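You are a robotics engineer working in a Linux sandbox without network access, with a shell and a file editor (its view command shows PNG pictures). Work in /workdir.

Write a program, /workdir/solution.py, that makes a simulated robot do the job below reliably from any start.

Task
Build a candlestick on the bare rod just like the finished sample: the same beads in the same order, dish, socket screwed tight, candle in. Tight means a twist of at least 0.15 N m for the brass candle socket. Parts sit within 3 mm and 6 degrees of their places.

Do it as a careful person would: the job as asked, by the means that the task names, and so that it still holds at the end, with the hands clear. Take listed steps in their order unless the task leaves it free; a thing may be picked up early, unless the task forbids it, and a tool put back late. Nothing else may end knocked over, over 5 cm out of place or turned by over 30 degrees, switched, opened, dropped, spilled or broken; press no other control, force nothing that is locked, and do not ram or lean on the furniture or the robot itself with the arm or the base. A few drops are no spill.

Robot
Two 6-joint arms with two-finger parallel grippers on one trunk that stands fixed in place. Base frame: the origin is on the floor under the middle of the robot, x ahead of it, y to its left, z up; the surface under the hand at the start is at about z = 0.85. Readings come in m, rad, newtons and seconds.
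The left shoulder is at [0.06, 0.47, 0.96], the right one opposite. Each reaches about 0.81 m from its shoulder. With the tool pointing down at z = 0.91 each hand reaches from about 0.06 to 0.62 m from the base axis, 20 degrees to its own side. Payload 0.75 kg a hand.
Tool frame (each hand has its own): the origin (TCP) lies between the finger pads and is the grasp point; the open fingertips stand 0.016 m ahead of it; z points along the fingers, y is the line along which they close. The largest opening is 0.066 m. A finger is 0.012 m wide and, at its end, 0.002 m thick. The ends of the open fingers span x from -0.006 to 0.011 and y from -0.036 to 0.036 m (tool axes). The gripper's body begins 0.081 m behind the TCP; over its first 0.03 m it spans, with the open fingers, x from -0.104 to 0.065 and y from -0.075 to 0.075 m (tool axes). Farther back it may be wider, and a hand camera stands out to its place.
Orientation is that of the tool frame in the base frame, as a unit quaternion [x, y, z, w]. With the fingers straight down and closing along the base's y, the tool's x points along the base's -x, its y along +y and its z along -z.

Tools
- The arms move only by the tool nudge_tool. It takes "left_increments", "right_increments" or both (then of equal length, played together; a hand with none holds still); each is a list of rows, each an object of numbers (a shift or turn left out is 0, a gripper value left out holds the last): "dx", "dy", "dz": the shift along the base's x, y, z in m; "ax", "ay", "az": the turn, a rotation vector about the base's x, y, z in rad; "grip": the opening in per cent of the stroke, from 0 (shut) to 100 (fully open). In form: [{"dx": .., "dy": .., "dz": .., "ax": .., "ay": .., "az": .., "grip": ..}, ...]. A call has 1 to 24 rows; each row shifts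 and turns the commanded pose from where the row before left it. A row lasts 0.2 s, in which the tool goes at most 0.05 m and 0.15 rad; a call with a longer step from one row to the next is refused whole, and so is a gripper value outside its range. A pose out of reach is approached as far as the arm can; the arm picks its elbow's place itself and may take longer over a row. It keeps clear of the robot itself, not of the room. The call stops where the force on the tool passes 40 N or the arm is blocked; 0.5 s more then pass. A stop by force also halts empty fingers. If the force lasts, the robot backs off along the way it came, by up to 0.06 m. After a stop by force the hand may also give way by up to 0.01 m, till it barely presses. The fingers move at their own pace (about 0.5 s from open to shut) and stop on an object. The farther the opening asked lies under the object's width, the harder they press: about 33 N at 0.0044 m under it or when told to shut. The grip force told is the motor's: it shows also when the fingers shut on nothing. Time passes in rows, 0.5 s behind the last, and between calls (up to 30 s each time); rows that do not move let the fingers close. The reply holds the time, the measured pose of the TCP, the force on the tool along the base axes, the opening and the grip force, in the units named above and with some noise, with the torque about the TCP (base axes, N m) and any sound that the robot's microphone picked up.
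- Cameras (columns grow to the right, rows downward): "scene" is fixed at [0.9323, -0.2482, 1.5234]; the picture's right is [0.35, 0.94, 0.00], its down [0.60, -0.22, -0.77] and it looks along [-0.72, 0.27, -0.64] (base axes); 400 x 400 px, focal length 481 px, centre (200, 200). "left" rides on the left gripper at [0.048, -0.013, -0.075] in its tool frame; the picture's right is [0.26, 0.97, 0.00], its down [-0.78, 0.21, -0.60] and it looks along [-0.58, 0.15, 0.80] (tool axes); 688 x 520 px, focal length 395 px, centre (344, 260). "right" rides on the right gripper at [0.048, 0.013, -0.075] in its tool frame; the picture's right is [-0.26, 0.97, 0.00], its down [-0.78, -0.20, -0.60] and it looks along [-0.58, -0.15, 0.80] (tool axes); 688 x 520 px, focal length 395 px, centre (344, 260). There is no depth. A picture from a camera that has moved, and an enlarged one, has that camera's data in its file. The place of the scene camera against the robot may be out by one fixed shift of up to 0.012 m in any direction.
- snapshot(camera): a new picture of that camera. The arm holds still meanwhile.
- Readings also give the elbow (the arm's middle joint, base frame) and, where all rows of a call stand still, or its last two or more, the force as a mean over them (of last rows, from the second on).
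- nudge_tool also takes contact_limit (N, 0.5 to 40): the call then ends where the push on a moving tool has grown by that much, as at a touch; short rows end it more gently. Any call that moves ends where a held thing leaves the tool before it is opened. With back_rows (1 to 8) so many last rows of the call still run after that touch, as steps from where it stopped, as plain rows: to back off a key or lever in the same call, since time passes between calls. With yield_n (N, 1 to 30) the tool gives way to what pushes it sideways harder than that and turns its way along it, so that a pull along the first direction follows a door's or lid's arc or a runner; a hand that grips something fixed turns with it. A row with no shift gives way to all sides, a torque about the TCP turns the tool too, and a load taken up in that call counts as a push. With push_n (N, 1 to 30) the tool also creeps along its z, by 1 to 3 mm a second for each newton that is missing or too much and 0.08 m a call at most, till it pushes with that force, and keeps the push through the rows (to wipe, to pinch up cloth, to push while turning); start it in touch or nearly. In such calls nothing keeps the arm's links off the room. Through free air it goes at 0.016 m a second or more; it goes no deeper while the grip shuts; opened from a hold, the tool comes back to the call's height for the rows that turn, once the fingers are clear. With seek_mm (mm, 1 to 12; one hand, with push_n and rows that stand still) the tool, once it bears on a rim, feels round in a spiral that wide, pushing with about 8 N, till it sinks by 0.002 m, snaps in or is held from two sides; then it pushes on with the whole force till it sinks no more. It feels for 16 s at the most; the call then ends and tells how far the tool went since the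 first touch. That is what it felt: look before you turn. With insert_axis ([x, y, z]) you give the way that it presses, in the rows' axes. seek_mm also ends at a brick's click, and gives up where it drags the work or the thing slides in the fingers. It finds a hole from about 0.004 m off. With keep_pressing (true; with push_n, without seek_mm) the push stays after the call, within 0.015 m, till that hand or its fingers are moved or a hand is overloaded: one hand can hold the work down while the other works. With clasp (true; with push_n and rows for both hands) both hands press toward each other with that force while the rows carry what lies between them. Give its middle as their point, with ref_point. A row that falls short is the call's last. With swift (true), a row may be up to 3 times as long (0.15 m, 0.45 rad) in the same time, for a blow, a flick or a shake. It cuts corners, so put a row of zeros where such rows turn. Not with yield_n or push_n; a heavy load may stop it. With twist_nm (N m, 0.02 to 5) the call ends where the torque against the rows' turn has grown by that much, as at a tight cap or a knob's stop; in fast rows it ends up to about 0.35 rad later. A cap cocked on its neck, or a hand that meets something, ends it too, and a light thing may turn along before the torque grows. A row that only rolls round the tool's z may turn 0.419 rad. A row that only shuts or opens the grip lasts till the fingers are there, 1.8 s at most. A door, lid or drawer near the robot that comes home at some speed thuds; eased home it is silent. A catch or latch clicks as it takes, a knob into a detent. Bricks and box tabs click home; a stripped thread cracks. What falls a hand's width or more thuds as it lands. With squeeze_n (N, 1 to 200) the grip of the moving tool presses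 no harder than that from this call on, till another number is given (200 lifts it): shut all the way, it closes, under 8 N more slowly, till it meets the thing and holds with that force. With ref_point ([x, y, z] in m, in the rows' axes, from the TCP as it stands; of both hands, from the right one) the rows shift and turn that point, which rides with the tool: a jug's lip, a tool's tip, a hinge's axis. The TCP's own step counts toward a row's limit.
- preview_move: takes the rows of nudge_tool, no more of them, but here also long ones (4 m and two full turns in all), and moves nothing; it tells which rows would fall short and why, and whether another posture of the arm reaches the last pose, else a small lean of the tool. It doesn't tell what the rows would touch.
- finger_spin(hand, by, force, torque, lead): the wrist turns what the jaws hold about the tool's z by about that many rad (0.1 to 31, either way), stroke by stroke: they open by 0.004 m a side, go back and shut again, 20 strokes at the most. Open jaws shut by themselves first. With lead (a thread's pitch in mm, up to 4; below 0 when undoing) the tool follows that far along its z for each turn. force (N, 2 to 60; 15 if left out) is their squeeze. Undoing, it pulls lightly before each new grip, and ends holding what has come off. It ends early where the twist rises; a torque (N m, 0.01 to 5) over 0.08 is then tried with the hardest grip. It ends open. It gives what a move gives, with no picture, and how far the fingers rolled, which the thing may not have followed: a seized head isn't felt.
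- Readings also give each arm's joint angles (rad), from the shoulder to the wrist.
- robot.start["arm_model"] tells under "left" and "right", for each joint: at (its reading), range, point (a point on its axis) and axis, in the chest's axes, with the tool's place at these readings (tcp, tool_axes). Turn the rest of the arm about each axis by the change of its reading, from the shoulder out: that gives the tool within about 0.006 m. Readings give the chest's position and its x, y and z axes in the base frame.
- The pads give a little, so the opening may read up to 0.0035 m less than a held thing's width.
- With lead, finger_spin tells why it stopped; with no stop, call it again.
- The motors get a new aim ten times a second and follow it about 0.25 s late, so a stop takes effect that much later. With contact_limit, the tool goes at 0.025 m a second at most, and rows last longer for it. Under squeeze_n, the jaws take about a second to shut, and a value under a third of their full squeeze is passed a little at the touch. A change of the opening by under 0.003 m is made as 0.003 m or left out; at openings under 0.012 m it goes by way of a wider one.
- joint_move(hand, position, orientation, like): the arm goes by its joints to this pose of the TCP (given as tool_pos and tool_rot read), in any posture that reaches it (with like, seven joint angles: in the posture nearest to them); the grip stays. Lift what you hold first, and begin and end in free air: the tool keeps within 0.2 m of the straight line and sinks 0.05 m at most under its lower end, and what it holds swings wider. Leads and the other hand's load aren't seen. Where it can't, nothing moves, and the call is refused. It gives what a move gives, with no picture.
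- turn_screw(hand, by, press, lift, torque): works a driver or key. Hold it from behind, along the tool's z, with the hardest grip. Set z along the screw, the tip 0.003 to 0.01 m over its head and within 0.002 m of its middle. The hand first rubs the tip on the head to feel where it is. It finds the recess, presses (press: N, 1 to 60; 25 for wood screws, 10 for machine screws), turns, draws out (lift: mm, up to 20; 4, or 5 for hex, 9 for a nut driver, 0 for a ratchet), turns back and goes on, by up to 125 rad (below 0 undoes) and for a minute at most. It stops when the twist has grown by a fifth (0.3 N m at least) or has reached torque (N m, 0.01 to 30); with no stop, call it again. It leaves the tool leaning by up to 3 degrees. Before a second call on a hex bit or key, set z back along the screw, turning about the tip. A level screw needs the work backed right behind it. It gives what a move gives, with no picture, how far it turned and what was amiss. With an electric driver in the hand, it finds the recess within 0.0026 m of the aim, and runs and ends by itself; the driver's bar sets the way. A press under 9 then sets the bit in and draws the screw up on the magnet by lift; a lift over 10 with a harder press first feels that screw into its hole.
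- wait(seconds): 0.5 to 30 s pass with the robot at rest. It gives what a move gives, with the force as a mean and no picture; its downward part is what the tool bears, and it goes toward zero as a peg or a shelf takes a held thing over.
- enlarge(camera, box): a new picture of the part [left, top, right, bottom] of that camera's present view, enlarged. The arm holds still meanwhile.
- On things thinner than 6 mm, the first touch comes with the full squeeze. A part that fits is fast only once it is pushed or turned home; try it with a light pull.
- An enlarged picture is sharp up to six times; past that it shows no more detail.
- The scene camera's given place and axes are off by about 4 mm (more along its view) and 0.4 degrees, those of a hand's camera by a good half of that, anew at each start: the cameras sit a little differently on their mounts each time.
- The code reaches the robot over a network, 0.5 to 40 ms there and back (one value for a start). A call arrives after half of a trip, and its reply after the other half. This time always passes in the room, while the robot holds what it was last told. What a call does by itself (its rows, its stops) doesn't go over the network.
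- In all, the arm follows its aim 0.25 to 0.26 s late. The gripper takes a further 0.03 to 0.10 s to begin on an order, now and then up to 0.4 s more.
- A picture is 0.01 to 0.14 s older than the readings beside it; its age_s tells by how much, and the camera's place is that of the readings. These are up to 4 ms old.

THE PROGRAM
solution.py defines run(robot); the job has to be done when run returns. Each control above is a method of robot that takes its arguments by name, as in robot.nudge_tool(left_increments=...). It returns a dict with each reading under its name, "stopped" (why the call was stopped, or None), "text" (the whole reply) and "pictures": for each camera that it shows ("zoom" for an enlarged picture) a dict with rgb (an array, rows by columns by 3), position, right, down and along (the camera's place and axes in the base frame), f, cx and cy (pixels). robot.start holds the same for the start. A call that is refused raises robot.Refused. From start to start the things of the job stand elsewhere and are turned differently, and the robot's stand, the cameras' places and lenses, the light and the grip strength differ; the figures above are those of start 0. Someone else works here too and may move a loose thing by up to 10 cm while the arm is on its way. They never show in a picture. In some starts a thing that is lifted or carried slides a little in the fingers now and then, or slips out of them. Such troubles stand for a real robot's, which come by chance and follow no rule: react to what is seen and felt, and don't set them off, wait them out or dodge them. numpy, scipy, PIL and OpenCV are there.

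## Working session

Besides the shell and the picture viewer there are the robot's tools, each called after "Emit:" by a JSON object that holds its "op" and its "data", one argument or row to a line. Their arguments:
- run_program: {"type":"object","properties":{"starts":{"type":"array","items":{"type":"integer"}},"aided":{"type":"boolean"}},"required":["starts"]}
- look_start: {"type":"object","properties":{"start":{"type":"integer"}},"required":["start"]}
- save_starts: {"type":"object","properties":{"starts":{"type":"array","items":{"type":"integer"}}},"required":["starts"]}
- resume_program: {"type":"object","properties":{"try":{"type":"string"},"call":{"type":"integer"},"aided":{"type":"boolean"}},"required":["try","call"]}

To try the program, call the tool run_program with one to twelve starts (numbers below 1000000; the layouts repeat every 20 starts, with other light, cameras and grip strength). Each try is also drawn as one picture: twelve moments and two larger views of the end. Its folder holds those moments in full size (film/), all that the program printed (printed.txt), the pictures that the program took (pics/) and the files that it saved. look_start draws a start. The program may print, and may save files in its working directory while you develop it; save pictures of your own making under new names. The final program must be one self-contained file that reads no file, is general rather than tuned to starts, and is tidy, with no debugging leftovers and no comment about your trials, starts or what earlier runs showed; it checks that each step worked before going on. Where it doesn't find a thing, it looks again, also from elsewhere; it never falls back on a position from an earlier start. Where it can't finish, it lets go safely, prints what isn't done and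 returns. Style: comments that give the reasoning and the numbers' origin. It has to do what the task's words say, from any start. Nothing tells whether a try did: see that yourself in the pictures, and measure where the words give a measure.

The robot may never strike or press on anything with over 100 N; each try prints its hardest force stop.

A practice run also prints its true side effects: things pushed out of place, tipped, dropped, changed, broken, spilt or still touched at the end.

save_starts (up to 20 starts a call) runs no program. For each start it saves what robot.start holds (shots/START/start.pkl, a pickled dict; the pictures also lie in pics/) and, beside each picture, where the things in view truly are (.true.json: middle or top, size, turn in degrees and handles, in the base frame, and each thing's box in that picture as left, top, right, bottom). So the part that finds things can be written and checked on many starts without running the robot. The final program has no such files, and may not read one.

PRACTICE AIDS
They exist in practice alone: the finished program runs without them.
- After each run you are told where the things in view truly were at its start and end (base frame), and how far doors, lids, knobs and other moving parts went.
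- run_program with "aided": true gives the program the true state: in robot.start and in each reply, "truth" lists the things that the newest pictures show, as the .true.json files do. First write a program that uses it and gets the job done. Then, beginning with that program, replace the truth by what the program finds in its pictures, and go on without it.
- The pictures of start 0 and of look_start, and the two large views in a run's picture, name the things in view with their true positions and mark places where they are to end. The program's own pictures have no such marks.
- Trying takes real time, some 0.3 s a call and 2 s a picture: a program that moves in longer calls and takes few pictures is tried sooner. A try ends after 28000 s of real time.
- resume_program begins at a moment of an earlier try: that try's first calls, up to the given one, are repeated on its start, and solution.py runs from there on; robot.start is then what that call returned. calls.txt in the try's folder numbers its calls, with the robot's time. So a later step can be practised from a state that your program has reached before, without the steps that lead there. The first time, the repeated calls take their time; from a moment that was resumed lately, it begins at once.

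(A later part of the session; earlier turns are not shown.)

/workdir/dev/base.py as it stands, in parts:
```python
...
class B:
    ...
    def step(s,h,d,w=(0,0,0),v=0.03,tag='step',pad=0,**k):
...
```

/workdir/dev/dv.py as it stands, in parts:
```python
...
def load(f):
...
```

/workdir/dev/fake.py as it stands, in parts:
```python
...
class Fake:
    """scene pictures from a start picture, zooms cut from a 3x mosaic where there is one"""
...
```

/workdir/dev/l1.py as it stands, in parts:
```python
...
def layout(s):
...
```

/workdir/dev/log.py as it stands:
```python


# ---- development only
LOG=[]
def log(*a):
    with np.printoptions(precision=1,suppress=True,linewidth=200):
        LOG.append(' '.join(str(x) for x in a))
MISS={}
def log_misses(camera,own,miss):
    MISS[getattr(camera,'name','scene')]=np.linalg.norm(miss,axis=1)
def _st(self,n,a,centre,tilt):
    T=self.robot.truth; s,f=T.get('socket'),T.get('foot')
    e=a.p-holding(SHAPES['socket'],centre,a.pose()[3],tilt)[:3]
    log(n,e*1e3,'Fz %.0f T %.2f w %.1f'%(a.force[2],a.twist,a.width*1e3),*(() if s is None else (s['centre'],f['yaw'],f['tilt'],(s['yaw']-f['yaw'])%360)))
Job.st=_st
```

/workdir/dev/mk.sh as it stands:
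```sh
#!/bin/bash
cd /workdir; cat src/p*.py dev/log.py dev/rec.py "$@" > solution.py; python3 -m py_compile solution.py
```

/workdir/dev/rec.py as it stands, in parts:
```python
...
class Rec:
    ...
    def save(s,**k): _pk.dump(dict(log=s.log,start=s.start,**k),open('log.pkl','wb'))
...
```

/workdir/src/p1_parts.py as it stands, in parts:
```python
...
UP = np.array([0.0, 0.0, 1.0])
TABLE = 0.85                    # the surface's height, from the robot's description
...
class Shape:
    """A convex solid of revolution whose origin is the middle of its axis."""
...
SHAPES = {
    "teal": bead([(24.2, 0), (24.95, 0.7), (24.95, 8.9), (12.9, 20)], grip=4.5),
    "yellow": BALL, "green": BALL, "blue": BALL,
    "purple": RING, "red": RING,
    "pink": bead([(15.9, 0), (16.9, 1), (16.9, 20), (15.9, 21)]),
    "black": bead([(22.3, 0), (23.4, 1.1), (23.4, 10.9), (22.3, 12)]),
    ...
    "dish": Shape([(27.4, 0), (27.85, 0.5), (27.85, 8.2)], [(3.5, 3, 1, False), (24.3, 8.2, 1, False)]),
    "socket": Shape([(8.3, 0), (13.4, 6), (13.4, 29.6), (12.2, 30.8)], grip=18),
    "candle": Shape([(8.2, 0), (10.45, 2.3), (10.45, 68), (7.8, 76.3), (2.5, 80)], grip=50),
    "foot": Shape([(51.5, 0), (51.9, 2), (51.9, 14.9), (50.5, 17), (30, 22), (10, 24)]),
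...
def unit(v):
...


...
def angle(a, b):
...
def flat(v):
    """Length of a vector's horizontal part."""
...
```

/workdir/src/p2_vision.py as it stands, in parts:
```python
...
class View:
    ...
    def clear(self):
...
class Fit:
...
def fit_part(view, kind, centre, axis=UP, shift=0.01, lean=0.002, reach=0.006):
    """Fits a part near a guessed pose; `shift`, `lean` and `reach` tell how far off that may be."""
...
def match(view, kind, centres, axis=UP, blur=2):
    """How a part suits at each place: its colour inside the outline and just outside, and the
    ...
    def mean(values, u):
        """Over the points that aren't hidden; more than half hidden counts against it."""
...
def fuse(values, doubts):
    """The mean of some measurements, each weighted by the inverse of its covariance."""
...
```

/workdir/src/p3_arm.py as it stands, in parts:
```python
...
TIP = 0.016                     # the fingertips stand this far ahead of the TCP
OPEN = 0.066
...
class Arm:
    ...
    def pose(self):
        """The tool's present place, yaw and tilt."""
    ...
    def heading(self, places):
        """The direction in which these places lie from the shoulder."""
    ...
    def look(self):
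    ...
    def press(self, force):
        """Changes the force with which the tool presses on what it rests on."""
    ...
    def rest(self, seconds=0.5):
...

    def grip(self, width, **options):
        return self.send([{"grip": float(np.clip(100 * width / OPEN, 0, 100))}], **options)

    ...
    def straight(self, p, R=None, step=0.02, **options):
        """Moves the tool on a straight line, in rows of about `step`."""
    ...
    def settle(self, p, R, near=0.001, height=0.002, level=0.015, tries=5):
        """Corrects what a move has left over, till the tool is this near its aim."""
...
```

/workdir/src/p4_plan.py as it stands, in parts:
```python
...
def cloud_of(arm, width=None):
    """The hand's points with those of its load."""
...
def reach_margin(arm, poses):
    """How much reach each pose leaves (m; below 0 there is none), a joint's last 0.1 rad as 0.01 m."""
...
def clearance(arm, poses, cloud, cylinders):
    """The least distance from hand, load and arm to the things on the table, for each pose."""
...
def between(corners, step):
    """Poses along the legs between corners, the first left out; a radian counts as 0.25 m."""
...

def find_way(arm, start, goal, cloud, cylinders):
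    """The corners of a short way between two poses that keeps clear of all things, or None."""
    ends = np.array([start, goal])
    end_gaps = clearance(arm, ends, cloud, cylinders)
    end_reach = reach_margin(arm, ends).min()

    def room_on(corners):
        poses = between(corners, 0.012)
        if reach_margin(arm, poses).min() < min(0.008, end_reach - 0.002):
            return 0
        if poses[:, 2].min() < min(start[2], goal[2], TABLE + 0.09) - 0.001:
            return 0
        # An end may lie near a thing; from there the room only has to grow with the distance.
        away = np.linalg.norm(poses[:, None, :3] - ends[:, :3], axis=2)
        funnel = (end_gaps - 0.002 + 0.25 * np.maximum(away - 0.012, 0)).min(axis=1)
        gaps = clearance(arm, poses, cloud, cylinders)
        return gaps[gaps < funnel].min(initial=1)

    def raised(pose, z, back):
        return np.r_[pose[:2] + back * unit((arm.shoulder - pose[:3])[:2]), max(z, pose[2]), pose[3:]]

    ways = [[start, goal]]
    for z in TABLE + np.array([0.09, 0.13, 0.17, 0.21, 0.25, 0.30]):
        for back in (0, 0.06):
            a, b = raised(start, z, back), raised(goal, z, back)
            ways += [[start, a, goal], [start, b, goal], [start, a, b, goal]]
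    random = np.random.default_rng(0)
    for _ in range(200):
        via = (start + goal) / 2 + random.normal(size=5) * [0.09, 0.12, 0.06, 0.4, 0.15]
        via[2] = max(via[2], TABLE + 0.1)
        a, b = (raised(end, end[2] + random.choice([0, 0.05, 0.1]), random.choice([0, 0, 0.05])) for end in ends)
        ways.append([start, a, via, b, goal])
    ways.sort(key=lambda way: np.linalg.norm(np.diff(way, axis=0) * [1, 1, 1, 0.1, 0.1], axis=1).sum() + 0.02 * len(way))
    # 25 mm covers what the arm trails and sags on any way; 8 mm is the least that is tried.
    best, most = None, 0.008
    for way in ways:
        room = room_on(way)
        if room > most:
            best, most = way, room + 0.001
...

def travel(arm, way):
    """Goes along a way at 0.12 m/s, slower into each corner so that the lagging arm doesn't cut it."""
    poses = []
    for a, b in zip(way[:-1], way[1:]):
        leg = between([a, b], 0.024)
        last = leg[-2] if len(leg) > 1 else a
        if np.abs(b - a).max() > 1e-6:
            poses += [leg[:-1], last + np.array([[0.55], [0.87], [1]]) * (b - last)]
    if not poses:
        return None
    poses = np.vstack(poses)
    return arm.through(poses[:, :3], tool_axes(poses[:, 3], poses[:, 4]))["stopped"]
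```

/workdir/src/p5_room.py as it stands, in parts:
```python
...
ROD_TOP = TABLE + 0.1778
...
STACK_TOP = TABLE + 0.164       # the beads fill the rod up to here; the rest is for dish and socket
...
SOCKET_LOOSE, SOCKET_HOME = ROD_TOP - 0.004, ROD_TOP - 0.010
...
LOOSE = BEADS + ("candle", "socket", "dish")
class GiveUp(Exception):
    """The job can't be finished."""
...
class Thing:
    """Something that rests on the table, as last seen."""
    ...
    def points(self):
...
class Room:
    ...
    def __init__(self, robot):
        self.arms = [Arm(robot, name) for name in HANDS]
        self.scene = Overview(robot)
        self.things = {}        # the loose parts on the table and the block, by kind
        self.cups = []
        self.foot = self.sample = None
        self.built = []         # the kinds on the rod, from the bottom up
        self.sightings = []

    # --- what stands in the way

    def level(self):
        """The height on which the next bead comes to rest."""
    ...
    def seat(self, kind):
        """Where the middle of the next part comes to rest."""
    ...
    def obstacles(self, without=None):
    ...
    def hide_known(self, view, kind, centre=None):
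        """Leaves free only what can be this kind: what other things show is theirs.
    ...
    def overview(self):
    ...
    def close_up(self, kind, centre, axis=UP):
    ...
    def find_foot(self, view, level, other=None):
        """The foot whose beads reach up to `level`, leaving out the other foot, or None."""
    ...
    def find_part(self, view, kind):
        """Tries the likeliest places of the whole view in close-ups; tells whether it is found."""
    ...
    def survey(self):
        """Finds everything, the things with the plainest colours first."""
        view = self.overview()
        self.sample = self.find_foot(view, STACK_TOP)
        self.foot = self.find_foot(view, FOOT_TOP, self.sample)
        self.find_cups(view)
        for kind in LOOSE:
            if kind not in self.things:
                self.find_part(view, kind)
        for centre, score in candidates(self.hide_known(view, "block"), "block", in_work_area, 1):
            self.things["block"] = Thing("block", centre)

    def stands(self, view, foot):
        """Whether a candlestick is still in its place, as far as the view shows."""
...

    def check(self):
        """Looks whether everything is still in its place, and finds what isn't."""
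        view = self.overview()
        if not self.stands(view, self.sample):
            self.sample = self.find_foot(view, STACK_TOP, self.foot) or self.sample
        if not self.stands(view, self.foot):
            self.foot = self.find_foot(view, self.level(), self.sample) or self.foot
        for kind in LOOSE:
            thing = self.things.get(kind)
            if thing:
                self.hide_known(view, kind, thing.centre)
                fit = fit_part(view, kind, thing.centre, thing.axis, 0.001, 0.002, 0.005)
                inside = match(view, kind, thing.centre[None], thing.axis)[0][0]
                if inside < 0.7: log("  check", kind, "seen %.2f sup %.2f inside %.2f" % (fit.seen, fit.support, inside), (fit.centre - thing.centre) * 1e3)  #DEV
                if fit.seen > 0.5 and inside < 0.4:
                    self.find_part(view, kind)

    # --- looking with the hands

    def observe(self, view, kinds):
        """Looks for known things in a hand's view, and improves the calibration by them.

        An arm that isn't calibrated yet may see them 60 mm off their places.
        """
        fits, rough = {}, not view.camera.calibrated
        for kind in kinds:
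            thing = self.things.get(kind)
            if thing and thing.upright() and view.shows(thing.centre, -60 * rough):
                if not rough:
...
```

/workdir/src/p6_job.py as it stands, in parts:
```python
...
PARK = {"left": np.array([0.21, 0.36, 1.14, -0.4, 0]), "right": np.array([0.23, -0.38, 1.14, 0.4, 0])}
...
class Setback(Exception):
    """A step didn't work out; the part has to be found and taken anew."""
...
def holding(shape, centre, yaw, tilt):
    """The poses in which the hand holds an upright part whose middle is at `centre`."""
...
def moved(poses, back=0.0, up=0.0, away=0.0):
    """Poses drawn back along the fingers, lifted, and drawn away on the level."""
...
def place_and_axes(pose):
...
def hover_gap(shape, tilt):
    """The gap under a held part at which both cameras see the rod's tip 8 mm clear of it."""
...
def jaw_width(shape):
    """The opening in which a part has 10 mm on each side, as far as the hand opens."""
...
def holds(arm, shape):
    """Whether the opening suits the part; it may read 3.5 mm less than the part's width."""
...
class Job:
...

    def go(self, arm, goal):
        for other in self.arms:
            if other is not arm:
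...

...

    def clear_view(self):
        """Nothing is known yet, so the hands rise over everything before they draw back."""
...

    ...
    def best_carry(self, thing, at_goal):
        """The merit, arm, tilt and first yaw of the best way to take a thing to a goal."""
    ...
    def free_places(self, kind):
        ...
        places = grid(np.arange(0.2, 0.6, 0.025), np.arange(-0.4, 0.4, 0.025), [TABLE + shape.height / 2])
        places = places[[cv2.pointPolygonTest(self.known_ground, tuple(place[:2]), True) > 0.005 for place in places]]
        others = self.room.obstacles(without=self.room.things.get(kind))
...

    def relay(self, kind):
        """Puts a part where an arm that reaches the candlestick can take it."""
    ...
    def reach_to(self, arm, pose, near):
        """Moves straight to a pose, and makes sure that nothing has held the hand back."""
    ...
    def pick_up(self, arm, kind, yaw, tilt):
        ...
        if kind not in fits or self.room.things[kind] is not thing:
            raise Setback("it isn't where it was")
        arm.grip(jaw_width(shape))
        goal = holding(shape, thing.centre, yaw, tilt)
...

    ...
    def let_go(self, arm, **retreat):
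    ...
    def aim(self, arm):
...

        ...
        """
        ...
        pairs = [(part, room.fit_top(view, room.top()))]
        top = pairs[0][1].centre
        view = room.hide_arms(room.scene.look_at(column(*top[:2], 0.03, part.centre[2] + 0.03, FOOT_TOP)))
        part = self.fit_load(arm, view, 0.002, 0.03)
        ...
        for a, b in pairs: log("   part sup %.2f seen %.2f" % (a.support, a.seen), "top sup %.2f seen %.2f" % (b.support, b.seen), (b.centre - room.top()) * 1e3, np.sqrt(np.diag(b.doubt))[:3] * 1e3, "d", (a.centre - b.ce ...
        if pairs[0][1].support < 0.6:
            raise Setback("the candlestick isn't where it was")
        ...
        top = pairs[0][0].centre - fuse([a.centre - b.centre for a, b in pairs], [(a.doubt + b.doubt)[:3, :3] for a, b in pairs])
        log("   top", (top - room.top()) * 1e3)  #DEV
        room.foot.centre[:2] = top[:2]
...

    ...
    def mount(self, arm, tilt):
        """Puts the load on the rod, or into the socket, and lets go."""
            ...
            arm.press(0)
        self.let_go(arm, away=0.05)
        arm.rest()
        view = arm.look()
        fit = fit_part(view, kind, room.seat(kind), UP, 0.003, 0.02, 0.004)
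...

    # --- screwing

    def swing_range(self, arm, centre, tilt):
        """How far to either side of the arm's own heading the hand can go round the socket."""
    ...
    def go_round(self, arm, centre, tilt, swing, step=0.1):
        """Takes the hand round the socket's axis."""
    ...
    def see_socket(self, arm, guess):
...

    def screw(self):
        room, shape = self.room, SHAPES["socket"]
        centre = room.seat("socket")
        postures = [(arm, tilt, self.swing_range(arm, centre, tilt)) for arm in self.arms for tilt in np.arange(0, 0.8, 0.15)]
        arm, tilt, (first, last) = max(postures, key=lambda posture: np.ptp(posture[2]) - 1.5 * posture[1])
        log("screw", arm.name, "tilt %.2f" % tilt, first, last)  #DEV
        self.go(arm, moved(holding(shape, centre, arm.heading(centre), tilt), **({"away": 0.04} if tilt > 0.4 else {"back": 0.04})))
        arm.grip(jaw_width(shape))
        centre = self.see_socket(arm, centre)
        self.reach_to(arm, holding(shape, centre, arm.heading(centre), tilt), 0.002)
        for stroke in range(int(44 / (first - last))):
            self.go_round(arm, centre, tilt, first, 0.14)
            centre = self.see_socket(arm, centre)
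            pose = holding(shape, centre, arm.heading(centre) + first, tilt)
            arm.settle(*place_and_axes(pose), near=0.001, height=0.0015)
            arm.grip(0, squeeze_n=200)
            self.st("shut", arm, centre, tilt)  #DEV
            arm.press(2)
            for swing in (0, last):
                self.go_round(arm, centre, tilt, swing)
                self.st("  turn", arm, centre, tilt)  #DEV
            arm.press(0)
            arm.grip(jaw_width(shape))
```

```bash
cd /workdir; python3 - <<'E'
import re
def sub(f,a,b,n=1):
    s=open(f).read(); assert s.count(a)>=1,(f,a); open(f,'w').write(s.replace(a,b,n))
sub('src/p1_parts.py','''Shape([(8.3, 0), (13.4, 6), (13.4, 29.6), (12.2, 30.8)], grip=18)''','''Shape([(9, 0), (13.8, 5.5), (13.9, 29.7), (13.6, 30)], [(10.9, 29.2, 1, True)], grip=18)''')
sub('src/p1_parts.py','(2.5, 80)], grip=50)','(2.5, 80)], grip=40)')
# ways: high where possible
sub('src/p4_plan.py','''def find_way(arm, start, goal, cloud, cylinders):
    """The corners of a short way between two poses that keeps clear of all things, or None."""''','''def find_way(arm, start, goal, cloud, cylinders, floor):
    """The corners of a short way between two poses that keeps clear of all things, or None.

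    Once it is 0.07 m aside of both ends, it stays above `floor`.
    """''')
sub('src/p4_plan.py','''        if poses[:, 2].min() < min(start[2], goal[2], TABLE + 0.09) - 0.001:
            return 0
''','''        aside = np.linalg.norm(poses[:, None, :2] - ends[:, :2], axis=2) > 0.07
        # Toward an end that lies above the floor, it stays above all the way.
        if np.any(np.all(aside | (ends[:, 2] > floor), axis=1) & (poses[:, 2] < floor)):
            return 0
''')
sub('src/p4_plan.py','''for z in TABLE + np.array([0.09, 0.13, 0.17, 0.21, 0.25, 0.30]):''','''for z in np.arange(floor + 0.002, TABLE + 0.34, 0.04):''')
sub('src/p4_plan.py','''        via[2] = max(via[2], TABLE + 0.1)
        a, b = (raised(end, end[2] + random.choice([0, 0.05, 0.1]), random.choice([0, 0, 0.05])) for end in ends)''','''        via[2] = max(via[2], floor + 0.01)
        a, b = (raised(end, floor + random.choice([0.002, 0.05]), random.choice([0, 0, 0.05])) for end in ends)''')
sub('src/p3_arm.py','''    def grip(self, width, **options):''','''    def mean_twist(self, count):
        """One reading of the twist is good to 0.03 N m only, so several are averaged."""
        twists = [self.twist]
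        for _ in range(count - 1):
            self.rest()
            twists.append(self.twist)
        return float(np.mean(twists))

    def grip(self, width, **options):''')
s=open('src/p5_room.py').read()
a=s.index('    def check(self):'); b=s.index('    # --- looking with the hands')
s=s[:a]+'''    def check(self):
        """Tells whether everything in view is still in its place, and finds what isn't."""
        view, unchanged = self.overview(), True
        if not self.stands(view, self.sample):
            self.sample, unchanged = self.find_foot(view, STACK_TOP, self.foot) or self.sample, False
        if not self.stands(view, self.foot):
            self.foot, unchanged = self.find_foot(view, self.level(), self.sample) or self.foot, False
        for kind, thing in list(self.things.items()):
            if kind in LOOSE:
                self.hide_known(view, kind, thing.centre)
                fit = fit_part(view, kind, thing.centre, thing.axis, 0.001, 0.002, 0.005)
                inside = match(view, kind, thing.centre[None], thing.axis)[0][0]
                if inside < 0.45: log("  check", kind, "seen %.2f sup %.2f inside %.2f" % (fit.seen, fit.support, inside), (fit.centre - thing.centre) * 1e3)  #DEV
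                if fit.seen > 0.6 and inside < 0.35:
                    self.find_part(view, kind)
                    unchanged &= kind in self.things and flat(self.things[kind].centre - thing.centre) < 0.005
        return unchanged

    def shows_seated(self, view, kind):
        """Whether a view shows this part in its place on the candlestick; None where it can't tell."""
        fit = fit_part(view, kind, self.seat(kind), UP, 0.003, 0.02, 0.004)
        inside, miss = match(view, kind, fit.centre[None], fit.axis)[0][0], fit.centre - self.seat(kind)
        log("   seated sup %.2f seen %.2f inside %.2f" % (fit.support, fit.seen, inside), miss * 1e3, "lean %.3f" % angle(fit.axis, UP))  #DEV
        if fit.seen < 0.5:
            return None
        return bool(fit.support > 0.5 and inside > 0.35 and abs(miss[2]) < 0.003 and flat(miss) < 0.005)

'''+s[b:]
s=s.replace('''        self.sightings = []

    # --- what''','''        self.ground = None      # the outline of the places at which things were found
        self.sightings = []

    # --- what''')
s=s.replace('''            self.things["block"] = Thing("block", centre)
''','''            self.things["block"] = Thing("block", centre)
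        self.ground = cv2.convexHull(np.float32([thing.centre[:2] for thing in [*self.things.values(), self.foot, self.sample] if thing]))
''')
open('src/p5_room.py','w').write(s)

s=open('src/p6_job.py').read()
a=s.index('    def go(self, arm, goal):'); b=s.index('    def clear_view')
s=s[:a]+'''    def way_to(self, arm, goal):
        """Over the rod if possible, since the candlestick may be moved while the hand is on its way."""
        below = TIP + 0.01 if arm.load is None else 0.008 + np.max(-(arm.load.points() @ arm.R.T)[:, 2])
        for floor in (ROD_TOP + below, TABLE + 0.09):
            way = find_way(arm, arm.pose(), goal, cloud_of(arm), self.room.obstacles(), floor)
            if way is not None:
                return way
            log("   no way over", floor)  #DEV
        raise Setback("there is no free way")

    def go(self, arm, goal):
        for other in self.arms:
            if other is not arm:
                self.park(other)
        way = self.way_to(arm, goal)
        self.parked = [other for other in self.parked if other is not arm]
        if travel(arm, way):
            raise Setback("the arm was stopped on its way")

    def park(self, arm):
        if arm not in self.parked:
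            if travel(arm, self.way_to(arm, PARK[arm.name])):
                raise Setback("the arm was stopped on its way")
            self.parked.append(arm)

'''+s[b:]
s=s.replace('self.known_ground','self.room.ground')
s=s.replace('''            raise Setback("it isn't where it was")
        arm.grip(jaw_width(shape))''','''            if kind not in fits:
                del self.room.things[kind]
            raise Setback("it isn't where it was")
        if not self.room.check():
            raise Setback("things have been moved")
        arm.grip(jaw_width(shape))''')
a=s.index('        if pairs[0][1].support < 0.6:'); b=s.index('        log("   top"')
s=s[:a]+'''        held = pairs[0][0].centre
        pairs = [(a, b) for a, b in pairs if min(a.support, b.support) > 0.55 and b.seen > 0.25]
        if not pairs:
            raise Setback("the candlestick isn't where it was")
        # Where it was last seen counts too, as good to 2 mm: the candle hides the socket from the hand.
        top = held - fuse([a.centre - b.centre for a, b in pairs] + [held - room.top()],
                          [(a.doubt + b.doubt)[:3, :3] for a, b in pairs] + [0.002 ** 2 * np.eye(3)])
'''+s[b:]
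s=s.replace("        top = pairs[0][1].centre\n","        top = pairs[0][1].centre if pairs[0][1].support > 0.55 else room.top()\n")
a=s.index('''        self.let_go(arm, away=0.05)
        arm.rest()'''); b=s.index('    # --- screwing')
s=s[:a]+'''        self.let_go(arm, away=0.05)

'''+s[b:]
a=s.index('    def screw(self):')
s=s[:a]+'''    def screw(self):
        """Runs the socket down stroke by stroke, till it resists with more than the twist asked for."""
        room, shape = self.room, SHAPES["socket"]
        centre = room.seat("socket")
        postures = [(arm, tilt, self.swing_range(arm, centre, tilt)) for arm in self.arms for tilt in np.arange(0, 0.8, 0.15)]
        arm, tilt, (first, last) = max(postures, key=lambda posture: np.ptp(posture[2]) - 1.5 * posture[1])
        log("screw", arm.name, "tilt %.2f" % tilt, first, last)  #DEV
        if first - last < 0.4:
            raise GiveUp("no hand can turn the socket")
        retreat = {"away": 0.04} if tilt > 0.4 else {"back": 0.04}
        self.go(arm, moved(holding(shape, centre, arm.heading(centre), tilt), **retreat))
        arm.grip(jaw_width(shape))
        centre = self.see_socket(arm, centre)
        self.reach_to(arm, holding(shape, centre, arm.heading(centre), tilt), 0.002)

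        # The joints' friction reads as a twist too, so it is measured in a stroke with open fingers.
        swings, friction = np.linspace(first, last, int((first - last) / 0.3) + 2)[1:], []
        self.go_round(arm, centre, tilt, first, 0.14)
        for swing in swings:
            self.go_round(arm, centre, tilt, swing)
            friction.append(arm.mean_twist(5))
        log("  dry", np.array(friction) * 100)  #DEV
        twists = []         # those measured since the socket began to bear
        for _ in range(int(55 / (first - last))):
            self.go_round(arm, centre, tilt, first, 0.14)
            centre = self.see_socket(arm, centre)
            arm.settle(*place_and_axes(holding(shape, centre, arm.heading(centre) + first, tilt)), near=0.001, height=0.0015)
            arm.grip(0, squeeze_n=200)
            if not holds(arm, shape):
                raise Setback("the fingers missed the socket")
            arm.press(7 if twists else 2)
            row = []  #DEV
            for swing, idle in zip(swings, friction):
                self.go_round(arm, centre, tilt, swing)
                row.append(arm.twist - idle)  #DEV
                if twists or (arm.twist - idle > 0.13 and arm.mean_twist(4) - idle > 0.12):
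                    twists.append(arm.mean_twist(6) - idle)
                    self.st("  bears %.3f" % twists[-1], arm, centre, tilt)  #DEV
                    if twists[-1] < 0.1:
                        twists = []
                    if twists and (twists[-1] > 0.26 or len(twists) > 3):
                        break
                    arm.press(7 if twists else 2)
            log("  twist", np.array(row) * 100)  #DEV
            self.st("  end", arm, centre, tilt)  #DEV
            arm.press(0)
            arm.grip(jaw_width(shape))
            if twists and (twists[-1] > 0.26 or len(twists) > 3):
                break
        centre = self.see_socket(arm, centre)
        arm.straight(*place_and_axes(moved(arm.pose(), **retreat)), step=0.01)
        if max(twists, default=0) < 0.18 or centre[2] - shape.height / 2 > SOCKET_HOME + 0.002:
            raise Setback("the socket doesn't get tight")

    # --- the steps, and what to do when one fails

    def look_for(self, kind):
        """Finds a part anew: as things stand, then with the arms out of the way."""
        if self.room.find_part(self.room.overview(), kind):
            return
        for arm in self.arms:
            self.park(arm)
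        if not self.room.find_part(self.room.overview(), kind):
            raise GiveUp("the %s can't be found" % kind)

    def fetch(self, kind):
        """Takes a part from the table; returns the arm that holds it, and its tilt."""
        if kind not in self.room.things:
            self.look_for(kind)
        for _ in range(2):
            merit, arm, tilt, yaw = self.best_carry(self.room.things[kind], lambda arm, tilt: self.at_rod(arm, kind, tilt)[0])
            if merit > -np.inf:
                self.pick_up(arm, kind, yaw, tilt)
                return arm, tilt
            self.relay(kind)
        raise Setback("it is out of reach")

    def back_off(self):
        """Gets the hands clear from wherever a setback has left them."""
        for arm in self.arms:
            if arm in self.parked:
                continue
            arm.rest()
            if arm.push:
                arm.press(0)
            at_rod = flat(arm.p - self.room.foot.centre) < 0.035
            if arm.load and holds(arm, arm.load.shape):
                lowest = np.min((arm.p + arm.load.points() @ arm.R.T)[:, 2])
                lift = (self.room.top()[2] if at_rod else TABLE + 0.02) + 0.015 - lowest
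                if lift > 0:
                    arm.straight(arm.p + lift * UP, step=0.005)
                continue
            arm.load = None
            arm.grip(min(OPEN, arm.width + 0.02) if arm.width > 0.005 else 0.04)
            if at_rod or arm.p[2] < TABLE + 0.05:
                arm.straight(*place_and_axes(moved(arm.pose(), **{"away" if at_rod else "back": 0.05})), step=0.01)

    def is_seated(self, kind):
        """Asks the hand that is at work, and the fixed camera if that one doesn't see it there."""
        for arm in self.arms:
            if arm not in self.parked:
                arm.rest()
                if self.room.shows_seated(arm.look(), kind):
                    return True
        return bool(self.room.shows_seated(self.room.close_up(kind, self.room.seat(kind)), kind))

    def put_on(self, kind):
        """Brings a part to its place, however often it is moved or slips on the way."""
        for _ in range(8):
            try:
                self.room.check()
                if not any(arm.load for arm in self.arms):
                    arm, tilt = self.fetch(kind)
                self.mount(arm, tilt)
            except Setback as setback:
                log("SETBACK", kind, setback, self.robot.n)  #DEV
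                self.back_off()
            if kind not in self.room.things and not any(arm.load for arm in self.arms) and self.is_seated(kind):
                log("DONE", kind, self.robot.n, self.robot.clock)  #DEV
                self.room.built.append(kind)
                return
        raise GiveUp("the %s won't go on" % kind)

    def persist(self, step, *arguments):
        for attempt in range(3):
            try:
                return step(*arguments)
            except Setback as setback:
                log("SETBACK", step.__name__, setback, self.robot.n)  #DEV
                if attempt == 2:
                    raise GiveUp(str(setback))
                self.back_off()
                self.room.check()

    def build(self):
        self.clear_view()
        self.room.survey()
        for arm in self.arms[::-1]:
            self.persist(self.learn_errors, arm)
        self.room.survey()
        order = self.persist(self.read_order, self.room.sample)
        for kind in order + ["dish", "socket"]:
            self.put_on(kind)
        self.persist(self.screw)
        self.put_on("candle")
        for arm in self.arms:
            self.persist(self.park, arm)
'''
open('src/p6_job.py','w').write(s)
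E
cat > dev/e15.py <<'E'
def run(robot):
    import traceback,time
    robot=Rec(robot); t0=time.time()
    try:
        job=Job(robot); job.build()
    except Exception: log(traceback.format_exc()); print('EXC')
    finally:
        log('real %.0f s cpu %.0f'%(time.time()-t0,time.process_time()))
        robot.save(); open('log.txt','w').write('\n'.join(LOG))
E
dev/mk.sh dev/e15.py
cat > dev/p1.py <<'E'
# offline: planning over the 20 layouts
exec(open('/workdir/dev/fake.py').read())
exec(open('/workdir/dev/l1.py').read().split('if __name__')[0])
import sys
for s in (range(20) if len(sys.argv)<2 else map(int,sys.argv[1:])):
    T,cups=layout(s); job=Job(Fake(s)); room=job.room; t0=time.time(); LOG.clear()
    for k,t in T.items():
        c=np.array(t['centre'])
        if k in('foot','sample'): setattr(room,k,Thing('foot',np.r_[c[:2],TABLE+.012]))
        else: room.things[k]=Thing(k,c)
    room.cups=[Thing('cup',c['centre']) for c in cups]
    room.ground=cv2.convexHull(np.float32([t.centre[:2] for t in [*room.things.values(),room.foot,room.sample]]))
    o='%2d'%s
    for k in ['teal','yellow','purple','pink','black','orange','green','dish','socket','candle']:
        if k not in room.things: o+=' ?'+k; room.built.append(k); continue
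        th=room.things[k]; m,arm,tilt,yaw=job.best_carry(th,lambda a,t:job.at_rod(a,k,t)[0])
        if m==-np.inf: o+=' %s:RELAY'%k[:2]
        else:
            o+=' %s:%s%.2g/%.1f'%(k[:2],arm.name[0],tilt,m)
            sh=th.shape; g=holding(sh,th.centre,yaw,tilt)
            hov=holding(sh,room.top()+(sh.height/2+hover_gap(sh,tilt)+.005)*UP,job.at_rod(arm,k,tilt)[1],tilt)
            def setp(p): arm.p,arm.R=place_and_axes(p); arm.width=jaw_width(sh)
            n=len(LOG)
            try:
                setp(PARK[arm.name]); job.way_to(arm,moved(g,back=.05))
                setp(moved(hov,away=.05,up=-.1)); job.way_to(arm,moved(g,back=.05))
                setp(g); arm.width=2*sh.radius; arm.load=Thing(k,arm.R.T@(th.centre-arm.p),arm.R.T@UP); arm.p=arm.p+.04*UP; del room.things[k]
                job.way_to(arm,hov)
            except Setback: o+='(NOWAY)'
            arm.load=None
            if len(LOG)>n: o+='(low%d)'%(len(LOG)-n)
        room.things.pop(k,None); room.built.append(k)
        if k=='socket':
            c=room.seat('socket'); P=[(a,t,job.swing_range(a,c,t)) for a in job.arms for t in np.arange(0,.8,.15)]
            a,t,r=max(P,key=lambda p:np.ptp(p[2])-1.5*p[1]); o+=' SCREW %s %.2f %.1f %.1f'%(a.name[0],t,*r)
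    print(o,'%.0fs'%(time.time()-t0),flush=True)
E
python3 dev/p1.py
```

```text
 0 te:r0.6/2.6 ye:r0.6/2.8 pu:r0.6/2.9 pi:l0.6/2.8 bl:l0.6/2.9 or:l0.6/2.9 gr:r0.6/2.9 di:l0.6/2.7 so:r0.6/2.9 SCREW l 0.30 1.2 -1.2 ca:l0.7/2.9 3s
 1 te:r0.6/2.8 ye:l0.6/2.8 pu:r0.6/2.8 pi:l0.6/2.8 bl:r0.6/2.9 or:l0.45/2.7 gr:r0.6/2.9 di:l0.6/2.8 so:r0.6/2.9 SCREW l 0.00 1.4 -1.4 ca:l0.7/2.8 3s
 2 te:r0.45/2.5 ye:r0.6/2.9 pu:r0.6/2.8 pi:l0.6/2.8 bl:l0.6/2.9 or:l0.3/2.7 gr:r0.6/2.9 di:l0.6/2.4(NOWAY)(low2) so:r0.6/2.9 SCREW l 0.30 1.4 -1.4 ca:l0.6/3.0 6s
 3 te:r0.6/2.8 ye:r0.6/2.9 pu:r0.45/2.8 pi:l0.8/2.4 bl:r0.6/2.8 or:r0.6/3.0 gr:r0.6/2.9 di:l0.8/2.1 so:r0.6/2.9 SCREW r 0.45 1.1 -1.1 ca:r0.6/2.9 2s
 4 te:r0.6/2.8 ye:l0.6/2.8 pu:r0.45/2.8 pi:l0.6/2.8 bl:r0.6/2.8 or:r0.6/2.9 gr:r0.6/2.8 di:l0.6/2.8 so:r0.6/2.9 SCREW r 0.00 1.4 -1.4 ca:r0.6/2.9 4s
 5 te:r0.45/2.6 ye:r0.6/2.9 pu:r0.6/2.8 pi:l0.6/2.9 bl:l0.6/3.0 or:l0.6/2.8 gr:r0.6/2.9 di:l0.6/2.4 so:r0.6/2.8 SCREW r 0.60 1.1 -1.1 ca:r0.6/2.9 4s
 6 te:l0.7/2.6 ye:l0.6/2.8 pu:l0.6/2.8 pi:l0.6/2.8 bl:l0.6/2.9 or:l0.6/2.7 gr:r0.8/2.6 di:l0.6/2.6 so:l0.8/2.5 SCREW l 0.45 1.2 -1.2 ca:RELAY 3s
 7 te:r0.6/2.8 ye:l0.6/2.8 pu:r0.45/2.8 pi:l0.6/2.1(low1) bl:r0.6/2.8 or:l0.6/2.9 gr:r0.45/2.6 di:r0.6/3.0 so:r0.6/2.9 SCREW r 0.45 1.2 -1.2 ca:r0.6/2.9 3s
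 8 te:r0.6/2.8 ye:r0.6/2.9 pu:r0.6/2.6 pi:l0.6/2.9 bl:l0.6/2.9 or:l0.6/2.9 gr:r0.6/2.9 di:l0.6/2.4(NOWAY)(low2) so:r0.6/2.9 SCREW r 0.60 1.2 -1.2 ca:r0.6/2.9 3s
 9 te:r0.6/2.7 ye:l0.6/2.8 pu:r0.6/2.9 pi:l0.6/2.8 bl:r0.6/2.8 or:l0.6/2.5 gr:l0.6/2.9 di:l0.45/2.5 so:l0.6/3.0 SCREW l 0.00 1.4 -1.4 ca:r0.7/2.7 3s
10 te:l0.6/2.9 ye:r0.6/2.8 pu:r0.45/2.8 pi:l0.6/2.8 bl:r0.6/2.8 or:l0.6/2.9 gr:r0.6/2.9 di:l0.6/2.8 so:r0.6/2.9 SCREW l 0.00 1.4 -1.4 ca:r0.6/2.9 4s
11 te:l0.6/2.9 ye:l0.6/2.8 pu:r0.6/3.0 pi:l0.6/2.8 bl:r0.6/2.9 or:l0.6/2.9 gr:r0.6/2.9 di:l0.45/2.7 so:r0.6/2.9 SCREW l 0.00 1.4 -1.4 ca:r0.7/2.8 2s
12 te:r0.6/2.7 ye:l0.6/2.8 pu:r0.6/2.8 pi:l0.6/2.8 bl:l0.6/2.9 or:r0.6/3.0 gr:r0.6/2.8 di:l0.6/2.9 so:r0.6/2.8 SCREW r 0.30 1.3 -1.3 ca:r0.6/2.9 2s
13 te:r0.6/2.8 ye:r0.6/2.9 pu:r0.45/2.8 pi:l0.6/2.9 bl:r0.6/2.8 or:l0.6/2.9 gr:r0.6/2.9 di:r0.45/2.7 so:r0.6/2.8 SCREW r 0.00 1.4 -1.4 ca:r0.6/2.9 2s
14 te:r0.8/2.6 ye:l0.6/2.8 pu:r0.7/2.7 pi:l0.6/2.8 bl:l0.6/2.9 or:l0.6/2.8 gr:l0.6/3.0 di:l0.45/2.4 so:r0.7/2.8 SCREW l 0.00 1.4 -1.4 ca:r0.8/2.7 3s
15 te:r0.3/2.7 ye:r0.6/2.8 pu:r0.45/2.8 pi:r0.6/2.9 bl:l0.6/2.9 or:r0.6/2.9 gr:r0.6/2.9 di:l0.6/2.8 so:r0.6/2.9 SCREW r 0.15 1.4 -1.4 ca:l0.6/3.0 3s
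16 te:r0.45/2.7 ye:r0.6/2.9 pu:r0.45/2.8 pi:l0.6/2.9 bl:r0.6/2.8 or:l0.7/2.5 gr:r0.6/2.9 di:l0.6/2.3(NOWAY)(low2) so:r0.6/2.9 SCREW r 0.45 1.2 -1.2 ca:r0.6/2.9 3s
17 te:l0.6/2.9 ye:l0.6/2.8 pu:l0.6/2.4 pi:l0.6/2.8 bl:l0.6/2.9 or:l0.45/2.4 gr:r0.7/2.7 di:l0.3/2.4 so:r0.8/2.7 SCREW l 0.00 1.4 -1.4 ca:r0.8/2.6 3s
18 te:r0.6/2.8 ye:l0.6/2.8 pu:r0.45/2.8 pi:l0.6/2.9 bl:r0.6/2.8 or:l0.6/2.9 gr:r0.8/2.4 di:l0.6/2.2(low1) so:r0.6/2.8 SCREW r 0.60 1.2 -1.2 ca:r0.6/2.9 3s
19 te:r0.6/2.8 ye:l0.6/2.8 pu:r0.45/2.8 pi:l0.6/2.8 bl:l0.6/2.9 or:r0.6/2.9 gr:r0.6/2.9 di:l0.6/2.9 so:r0.6/2.9 SCREW r 0.30 1.4 -1.4 ca:r0.6/2.9 2s
```

```bash
cd /workdir; python3 - <<'E'
s=open('dev/p1.py').read()
s=s.replace("except Setback: o+='(NOWAY)'","""except Setback:
                o+='(NOWAY)'; print(arm.pose()*1e3,hov*1e3,room.sample.centre*1e3,room.foot.centre*1e3,arm.load is not None,clearance(arm,np.array([arm.pose(),hov,moved(g,back=.05)]),cloud_of(arm),room.obstacles())*1e3,reach_margin(arm,np.array([arm.pose(),hov,moved(g,back=.05)]))*1e3,[clearance(arm,moved(arm.pose(),up=u),cloud_of(arm),room.obstacles())[0].round(3) for u in np.arange(0,.2,.03)])""")
open('dev/p1.py','w').write(s)
E
python3 dev/p1.py 2 8 16 | cut -c1-420
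```

```text
[ 210.  360. 1140. -400.    0.] [ 353.24   38.12 1088.22 -974.42  600.  ] [411. 256. 862.] [354.  37. 862.] False [153.35  51.59   7.75] [34.06 69.57 40.51] [np.float32(0.153), np.float32(0.176), np.float32(0.2), np.float32(0.226), np.float32(0.249), np.float32(0.266), np.float32(0.285)]
 2 te:r0.45/2.5 ye:r0.6/2.9 pu:r0.6/2.8 pi:l0.6/2.8 bl:l0.6/2.9 or:l0.3/2.7 gr:r0.6/2.9 di:l0.6/2.4(NOWAY)(low2) so:r0.6/2.9 SCREW l 0.30 1.4 -1.4 ca:l0.6/3.0 6s
[ 210.  360. 1140. -400.    0.] [ 404.23  -30.88 1088.22 -968.68  600.  ] [443. 188. 862.] [405. -32. 862.] False [200.8   51.59   7.63] [34.05 30.64 62.3 ] [np.float32(0.201), np.float32(0.219), np.float32(0.239), np.float32(0.261), np.float32(0.284), np.float32(0.309), np.float32(0.33)]
 8 te:r0.6/2.8 ye:r0.6/2.9 pu:r0.6/2.6 pi:l0.6/2.9 bl:l0.6/2.9 or:l0.6/2.9 gr:r0.6/2.9 di:l0.6/2.4(NOWAY)(low2) so:r0.6/2.9 SCREW r 0.60 1.2 -1.2 ca:r0.6/2.9 3s
[ 210.  360. 1140. -400.    0.] [  374.27   -25.85  1088.22 -1005.98   600.  ] [409. 193. 862.] [375. -27. 862.] False [176.78  51.59   5.66] [34.05 48.25 40.15] [np.float32(0.177), np.float32(0.197), np.float32(0.219), np.float32(0.243), np.float32(0.268), np.float32(0.287), np.float32(0.305)]
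16 te:r0.45/2.7 ye:r0.6/2.9 pu:r0.45/2.8 pi:l0.6/2.9 bl:r0.6/2.8 or:l0.7/2.5 gr:r0.6/2.9 di:l0.6/2.3(NOWAY)(low2) so:r0.6/2.9 SCREW r 0.45 1.2 -1.2 ca:r0.6/2.9 3s
```

```bash
cd /workdir; python3 - <<'E'
s=open('src/p4_plan.py').read()
a=s.index('def find_way('); b=s.index('def travel(')
s=s[:a]+'''def find_way(arm, start, goal, cloud, cylinders, floor):
    """The corners of a way that rises to `floor`, crosses and comes down, clear of all things; or None."""
    ends = np.array([start, goal])
    end_gaps = clearance(arm, ends, cloud, cylinders)
    end_reach = reach_margin(arm, ends).min()
    random = np.random.default_rng(0)

    def room_on(corners):
        poses = between(corners, 0.012)
        if reach_margin(arm, poses).min() < min(0.008, end_reach - 0.002):
            return 0
        # An end may lie near a thing; from there the room only has to grow with the distance.
        away = np.linalg.norm(poses[:, None, :3] - ends[:, :3], axis=2)
        funnel = (end_gaps - 0.002 + 0.2 * np.maximum(away - 0.012, 0)).min(axis=1)
        gaps = clearance(arm, poses, cloud, cylinders)
        return gaps[gaps < funnel].min(initial=1)

    def roomiest(ways):
        """The shortest with 25 mm of room, which covers what the arm trails and sags; 8 mm at least."""
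        best, most = None, 0.008
        for way in sorted(ways, key=lambda way: np.linalg.norm(np.diff(way, axis=0) * [1, 1, 1, 0.1, 0.1], axis=1).sum() + 0.02 * len(way)):
            room = room_on(way)
            if room > most:
                best, most = way, room + 0.001
            if room > 0.025:
                break
        return best

    def raised(pose, z, back=0.0):
        return np.r_[pose[:2] + back * unit((arm.shoulder - pose[:3])[:2]), max(z, pose[2]), pose[3:]]

    def way_up(end):
        if end[2] >= floor:
            return [end]
        ways = [[end, raised(end, floor, back)] for back in (0, 0.04, 0.08)]
        for _ in range(150):
            aside = end + random.normal(size=5) * [0.04, 0.04, 0, 0.2, 0.1] + random.uniform(0, 0.06) * np.eye(5)[2]
            ways.append([end, aside, raised(aside, floor, random.choice([0, 0.05]))])
        return roomiest(ways)

    if np.linalg.norm(goal[:3] - start[:3]) < 0.08 and room_on(ends) > 0.025:
        return [start, goal]
    up, down = way_up(start), way_up(goal)
    if up is None or down is None:
        return None
    a, b = up[-1], down[-1]
    ways = [[a, b]] + [[a, raised(a, z, back), raised(b, z, back), b] for z in floor + np.arange(4) * 0.04 for back in (0, 0.06)]
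    for _ in range(200):
        via = raised((a + b) / 2 + random.normal(size=5) * [0.09, 0.12, 0.06, 0.4, 0.15], floor)
        ways += [[a, via, b], [a, raised(a, via[2], 0.04), via, raised(b, via[2], 0.04), b]]
    over = roomiest(ways)
    return over and up[:-1] + over + down[-2::-1]


'''+s[b:]
open('src/p4_plan.py','w').write(s)
E
python3 dev/p1.py | cut -c1-420 | sed -E 's/ [a-z]{2}:[lr][0-9.]+\/[0-9.]+( |$)/ /g;s/ [a-z]{2}:[lr][0-9.]+\/[0-9.]+( |$)/ /g'
```

```text
 0 pi:l0.6/2.8 di:l0.6/2.7 SCREW l 0.30 1.2 -1.2 2s
 1 pi:l0.6/2.8 di:l0.6/2.8 SCREW l 0.00 1.4 -1.4 2s
 2 pi:l0.6/2.8 di:l0.6/2.4 SCREW l 0.30 1.4 -1.4 2s
 3 pi:l0.8/2.4 di:l0.8/2.1 SCREW r 0.45 1.1 -1.1 2s
 4 pi:l0.6/2.8 di:l0.6/2.8 SCREW r 0.00 1.4 -1.4 2s
 5 pi:l0.6/2.9 di:l0.6/2.4 SCREW r 0.60 1.1 -1.1 2s
 6 pi:l0.6/2.8 di:l0.6/2.6 SCREW l 0.45 1.2 -1.2 ca:RELAY 2s
 7 pi:l0.6/2.1 di:r0.6/3.0 SCREW r 0.45 1.2 -1.2 2s
 8 pi:l0.6/2.9 di:l0.6/2.4(low1) SCREW r 0.60 1.2 -1.2 3s
 9 pi:l0.6/2.8 di:l0.45/2.5 SCREW l 0.00 1.4 -1.4 2s
10 pi:l0.6/2.8 di:l0.6/2.8 SCREW l 0.00 1.4 -1.4 2s
11 pi:l0.6/2.8 di:l0.45/2.7 SCREW l 0.00 1.4 -1.4 2s
12 pi:l0.6/2.8 di:l0.6/2.9 SCREW r 0.30 1.3 -1.3 2s
13 pi:l0.6/2.9 di:r0.45/2.7 SCREW r 0.00 1.4 -1.4 2s
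14 pi:l0.6/2.8 di:l0.45/2.4 SCREW l 0.00 1.4 -1.4 2s
15 pi:r0.6/2.9 di:l0.6/2.8 SCREW r 0.15 1.4 -1.4 2s
16 pi:l0.6/2.9 di:l0.6/2.3 SCREW r 0.45 1.2 -1.2 3s
17 pi:l0.6/2.8 di:l0.3/2.4 SCREW l 0.00 1.4 -1.4 2s
18 pi:l0.6/2.9 di:l0.6/2.2 SCREW r 0.60 1.2 -1.2 2s
19 pi:l0.6/2.8 di:l0.6/2.9 SCREW r 0.30 1.4 -1.4 2s
```

```bash
cd /workdir; dev/mk.sh dev/e15.py
```

```text
(no output)
```

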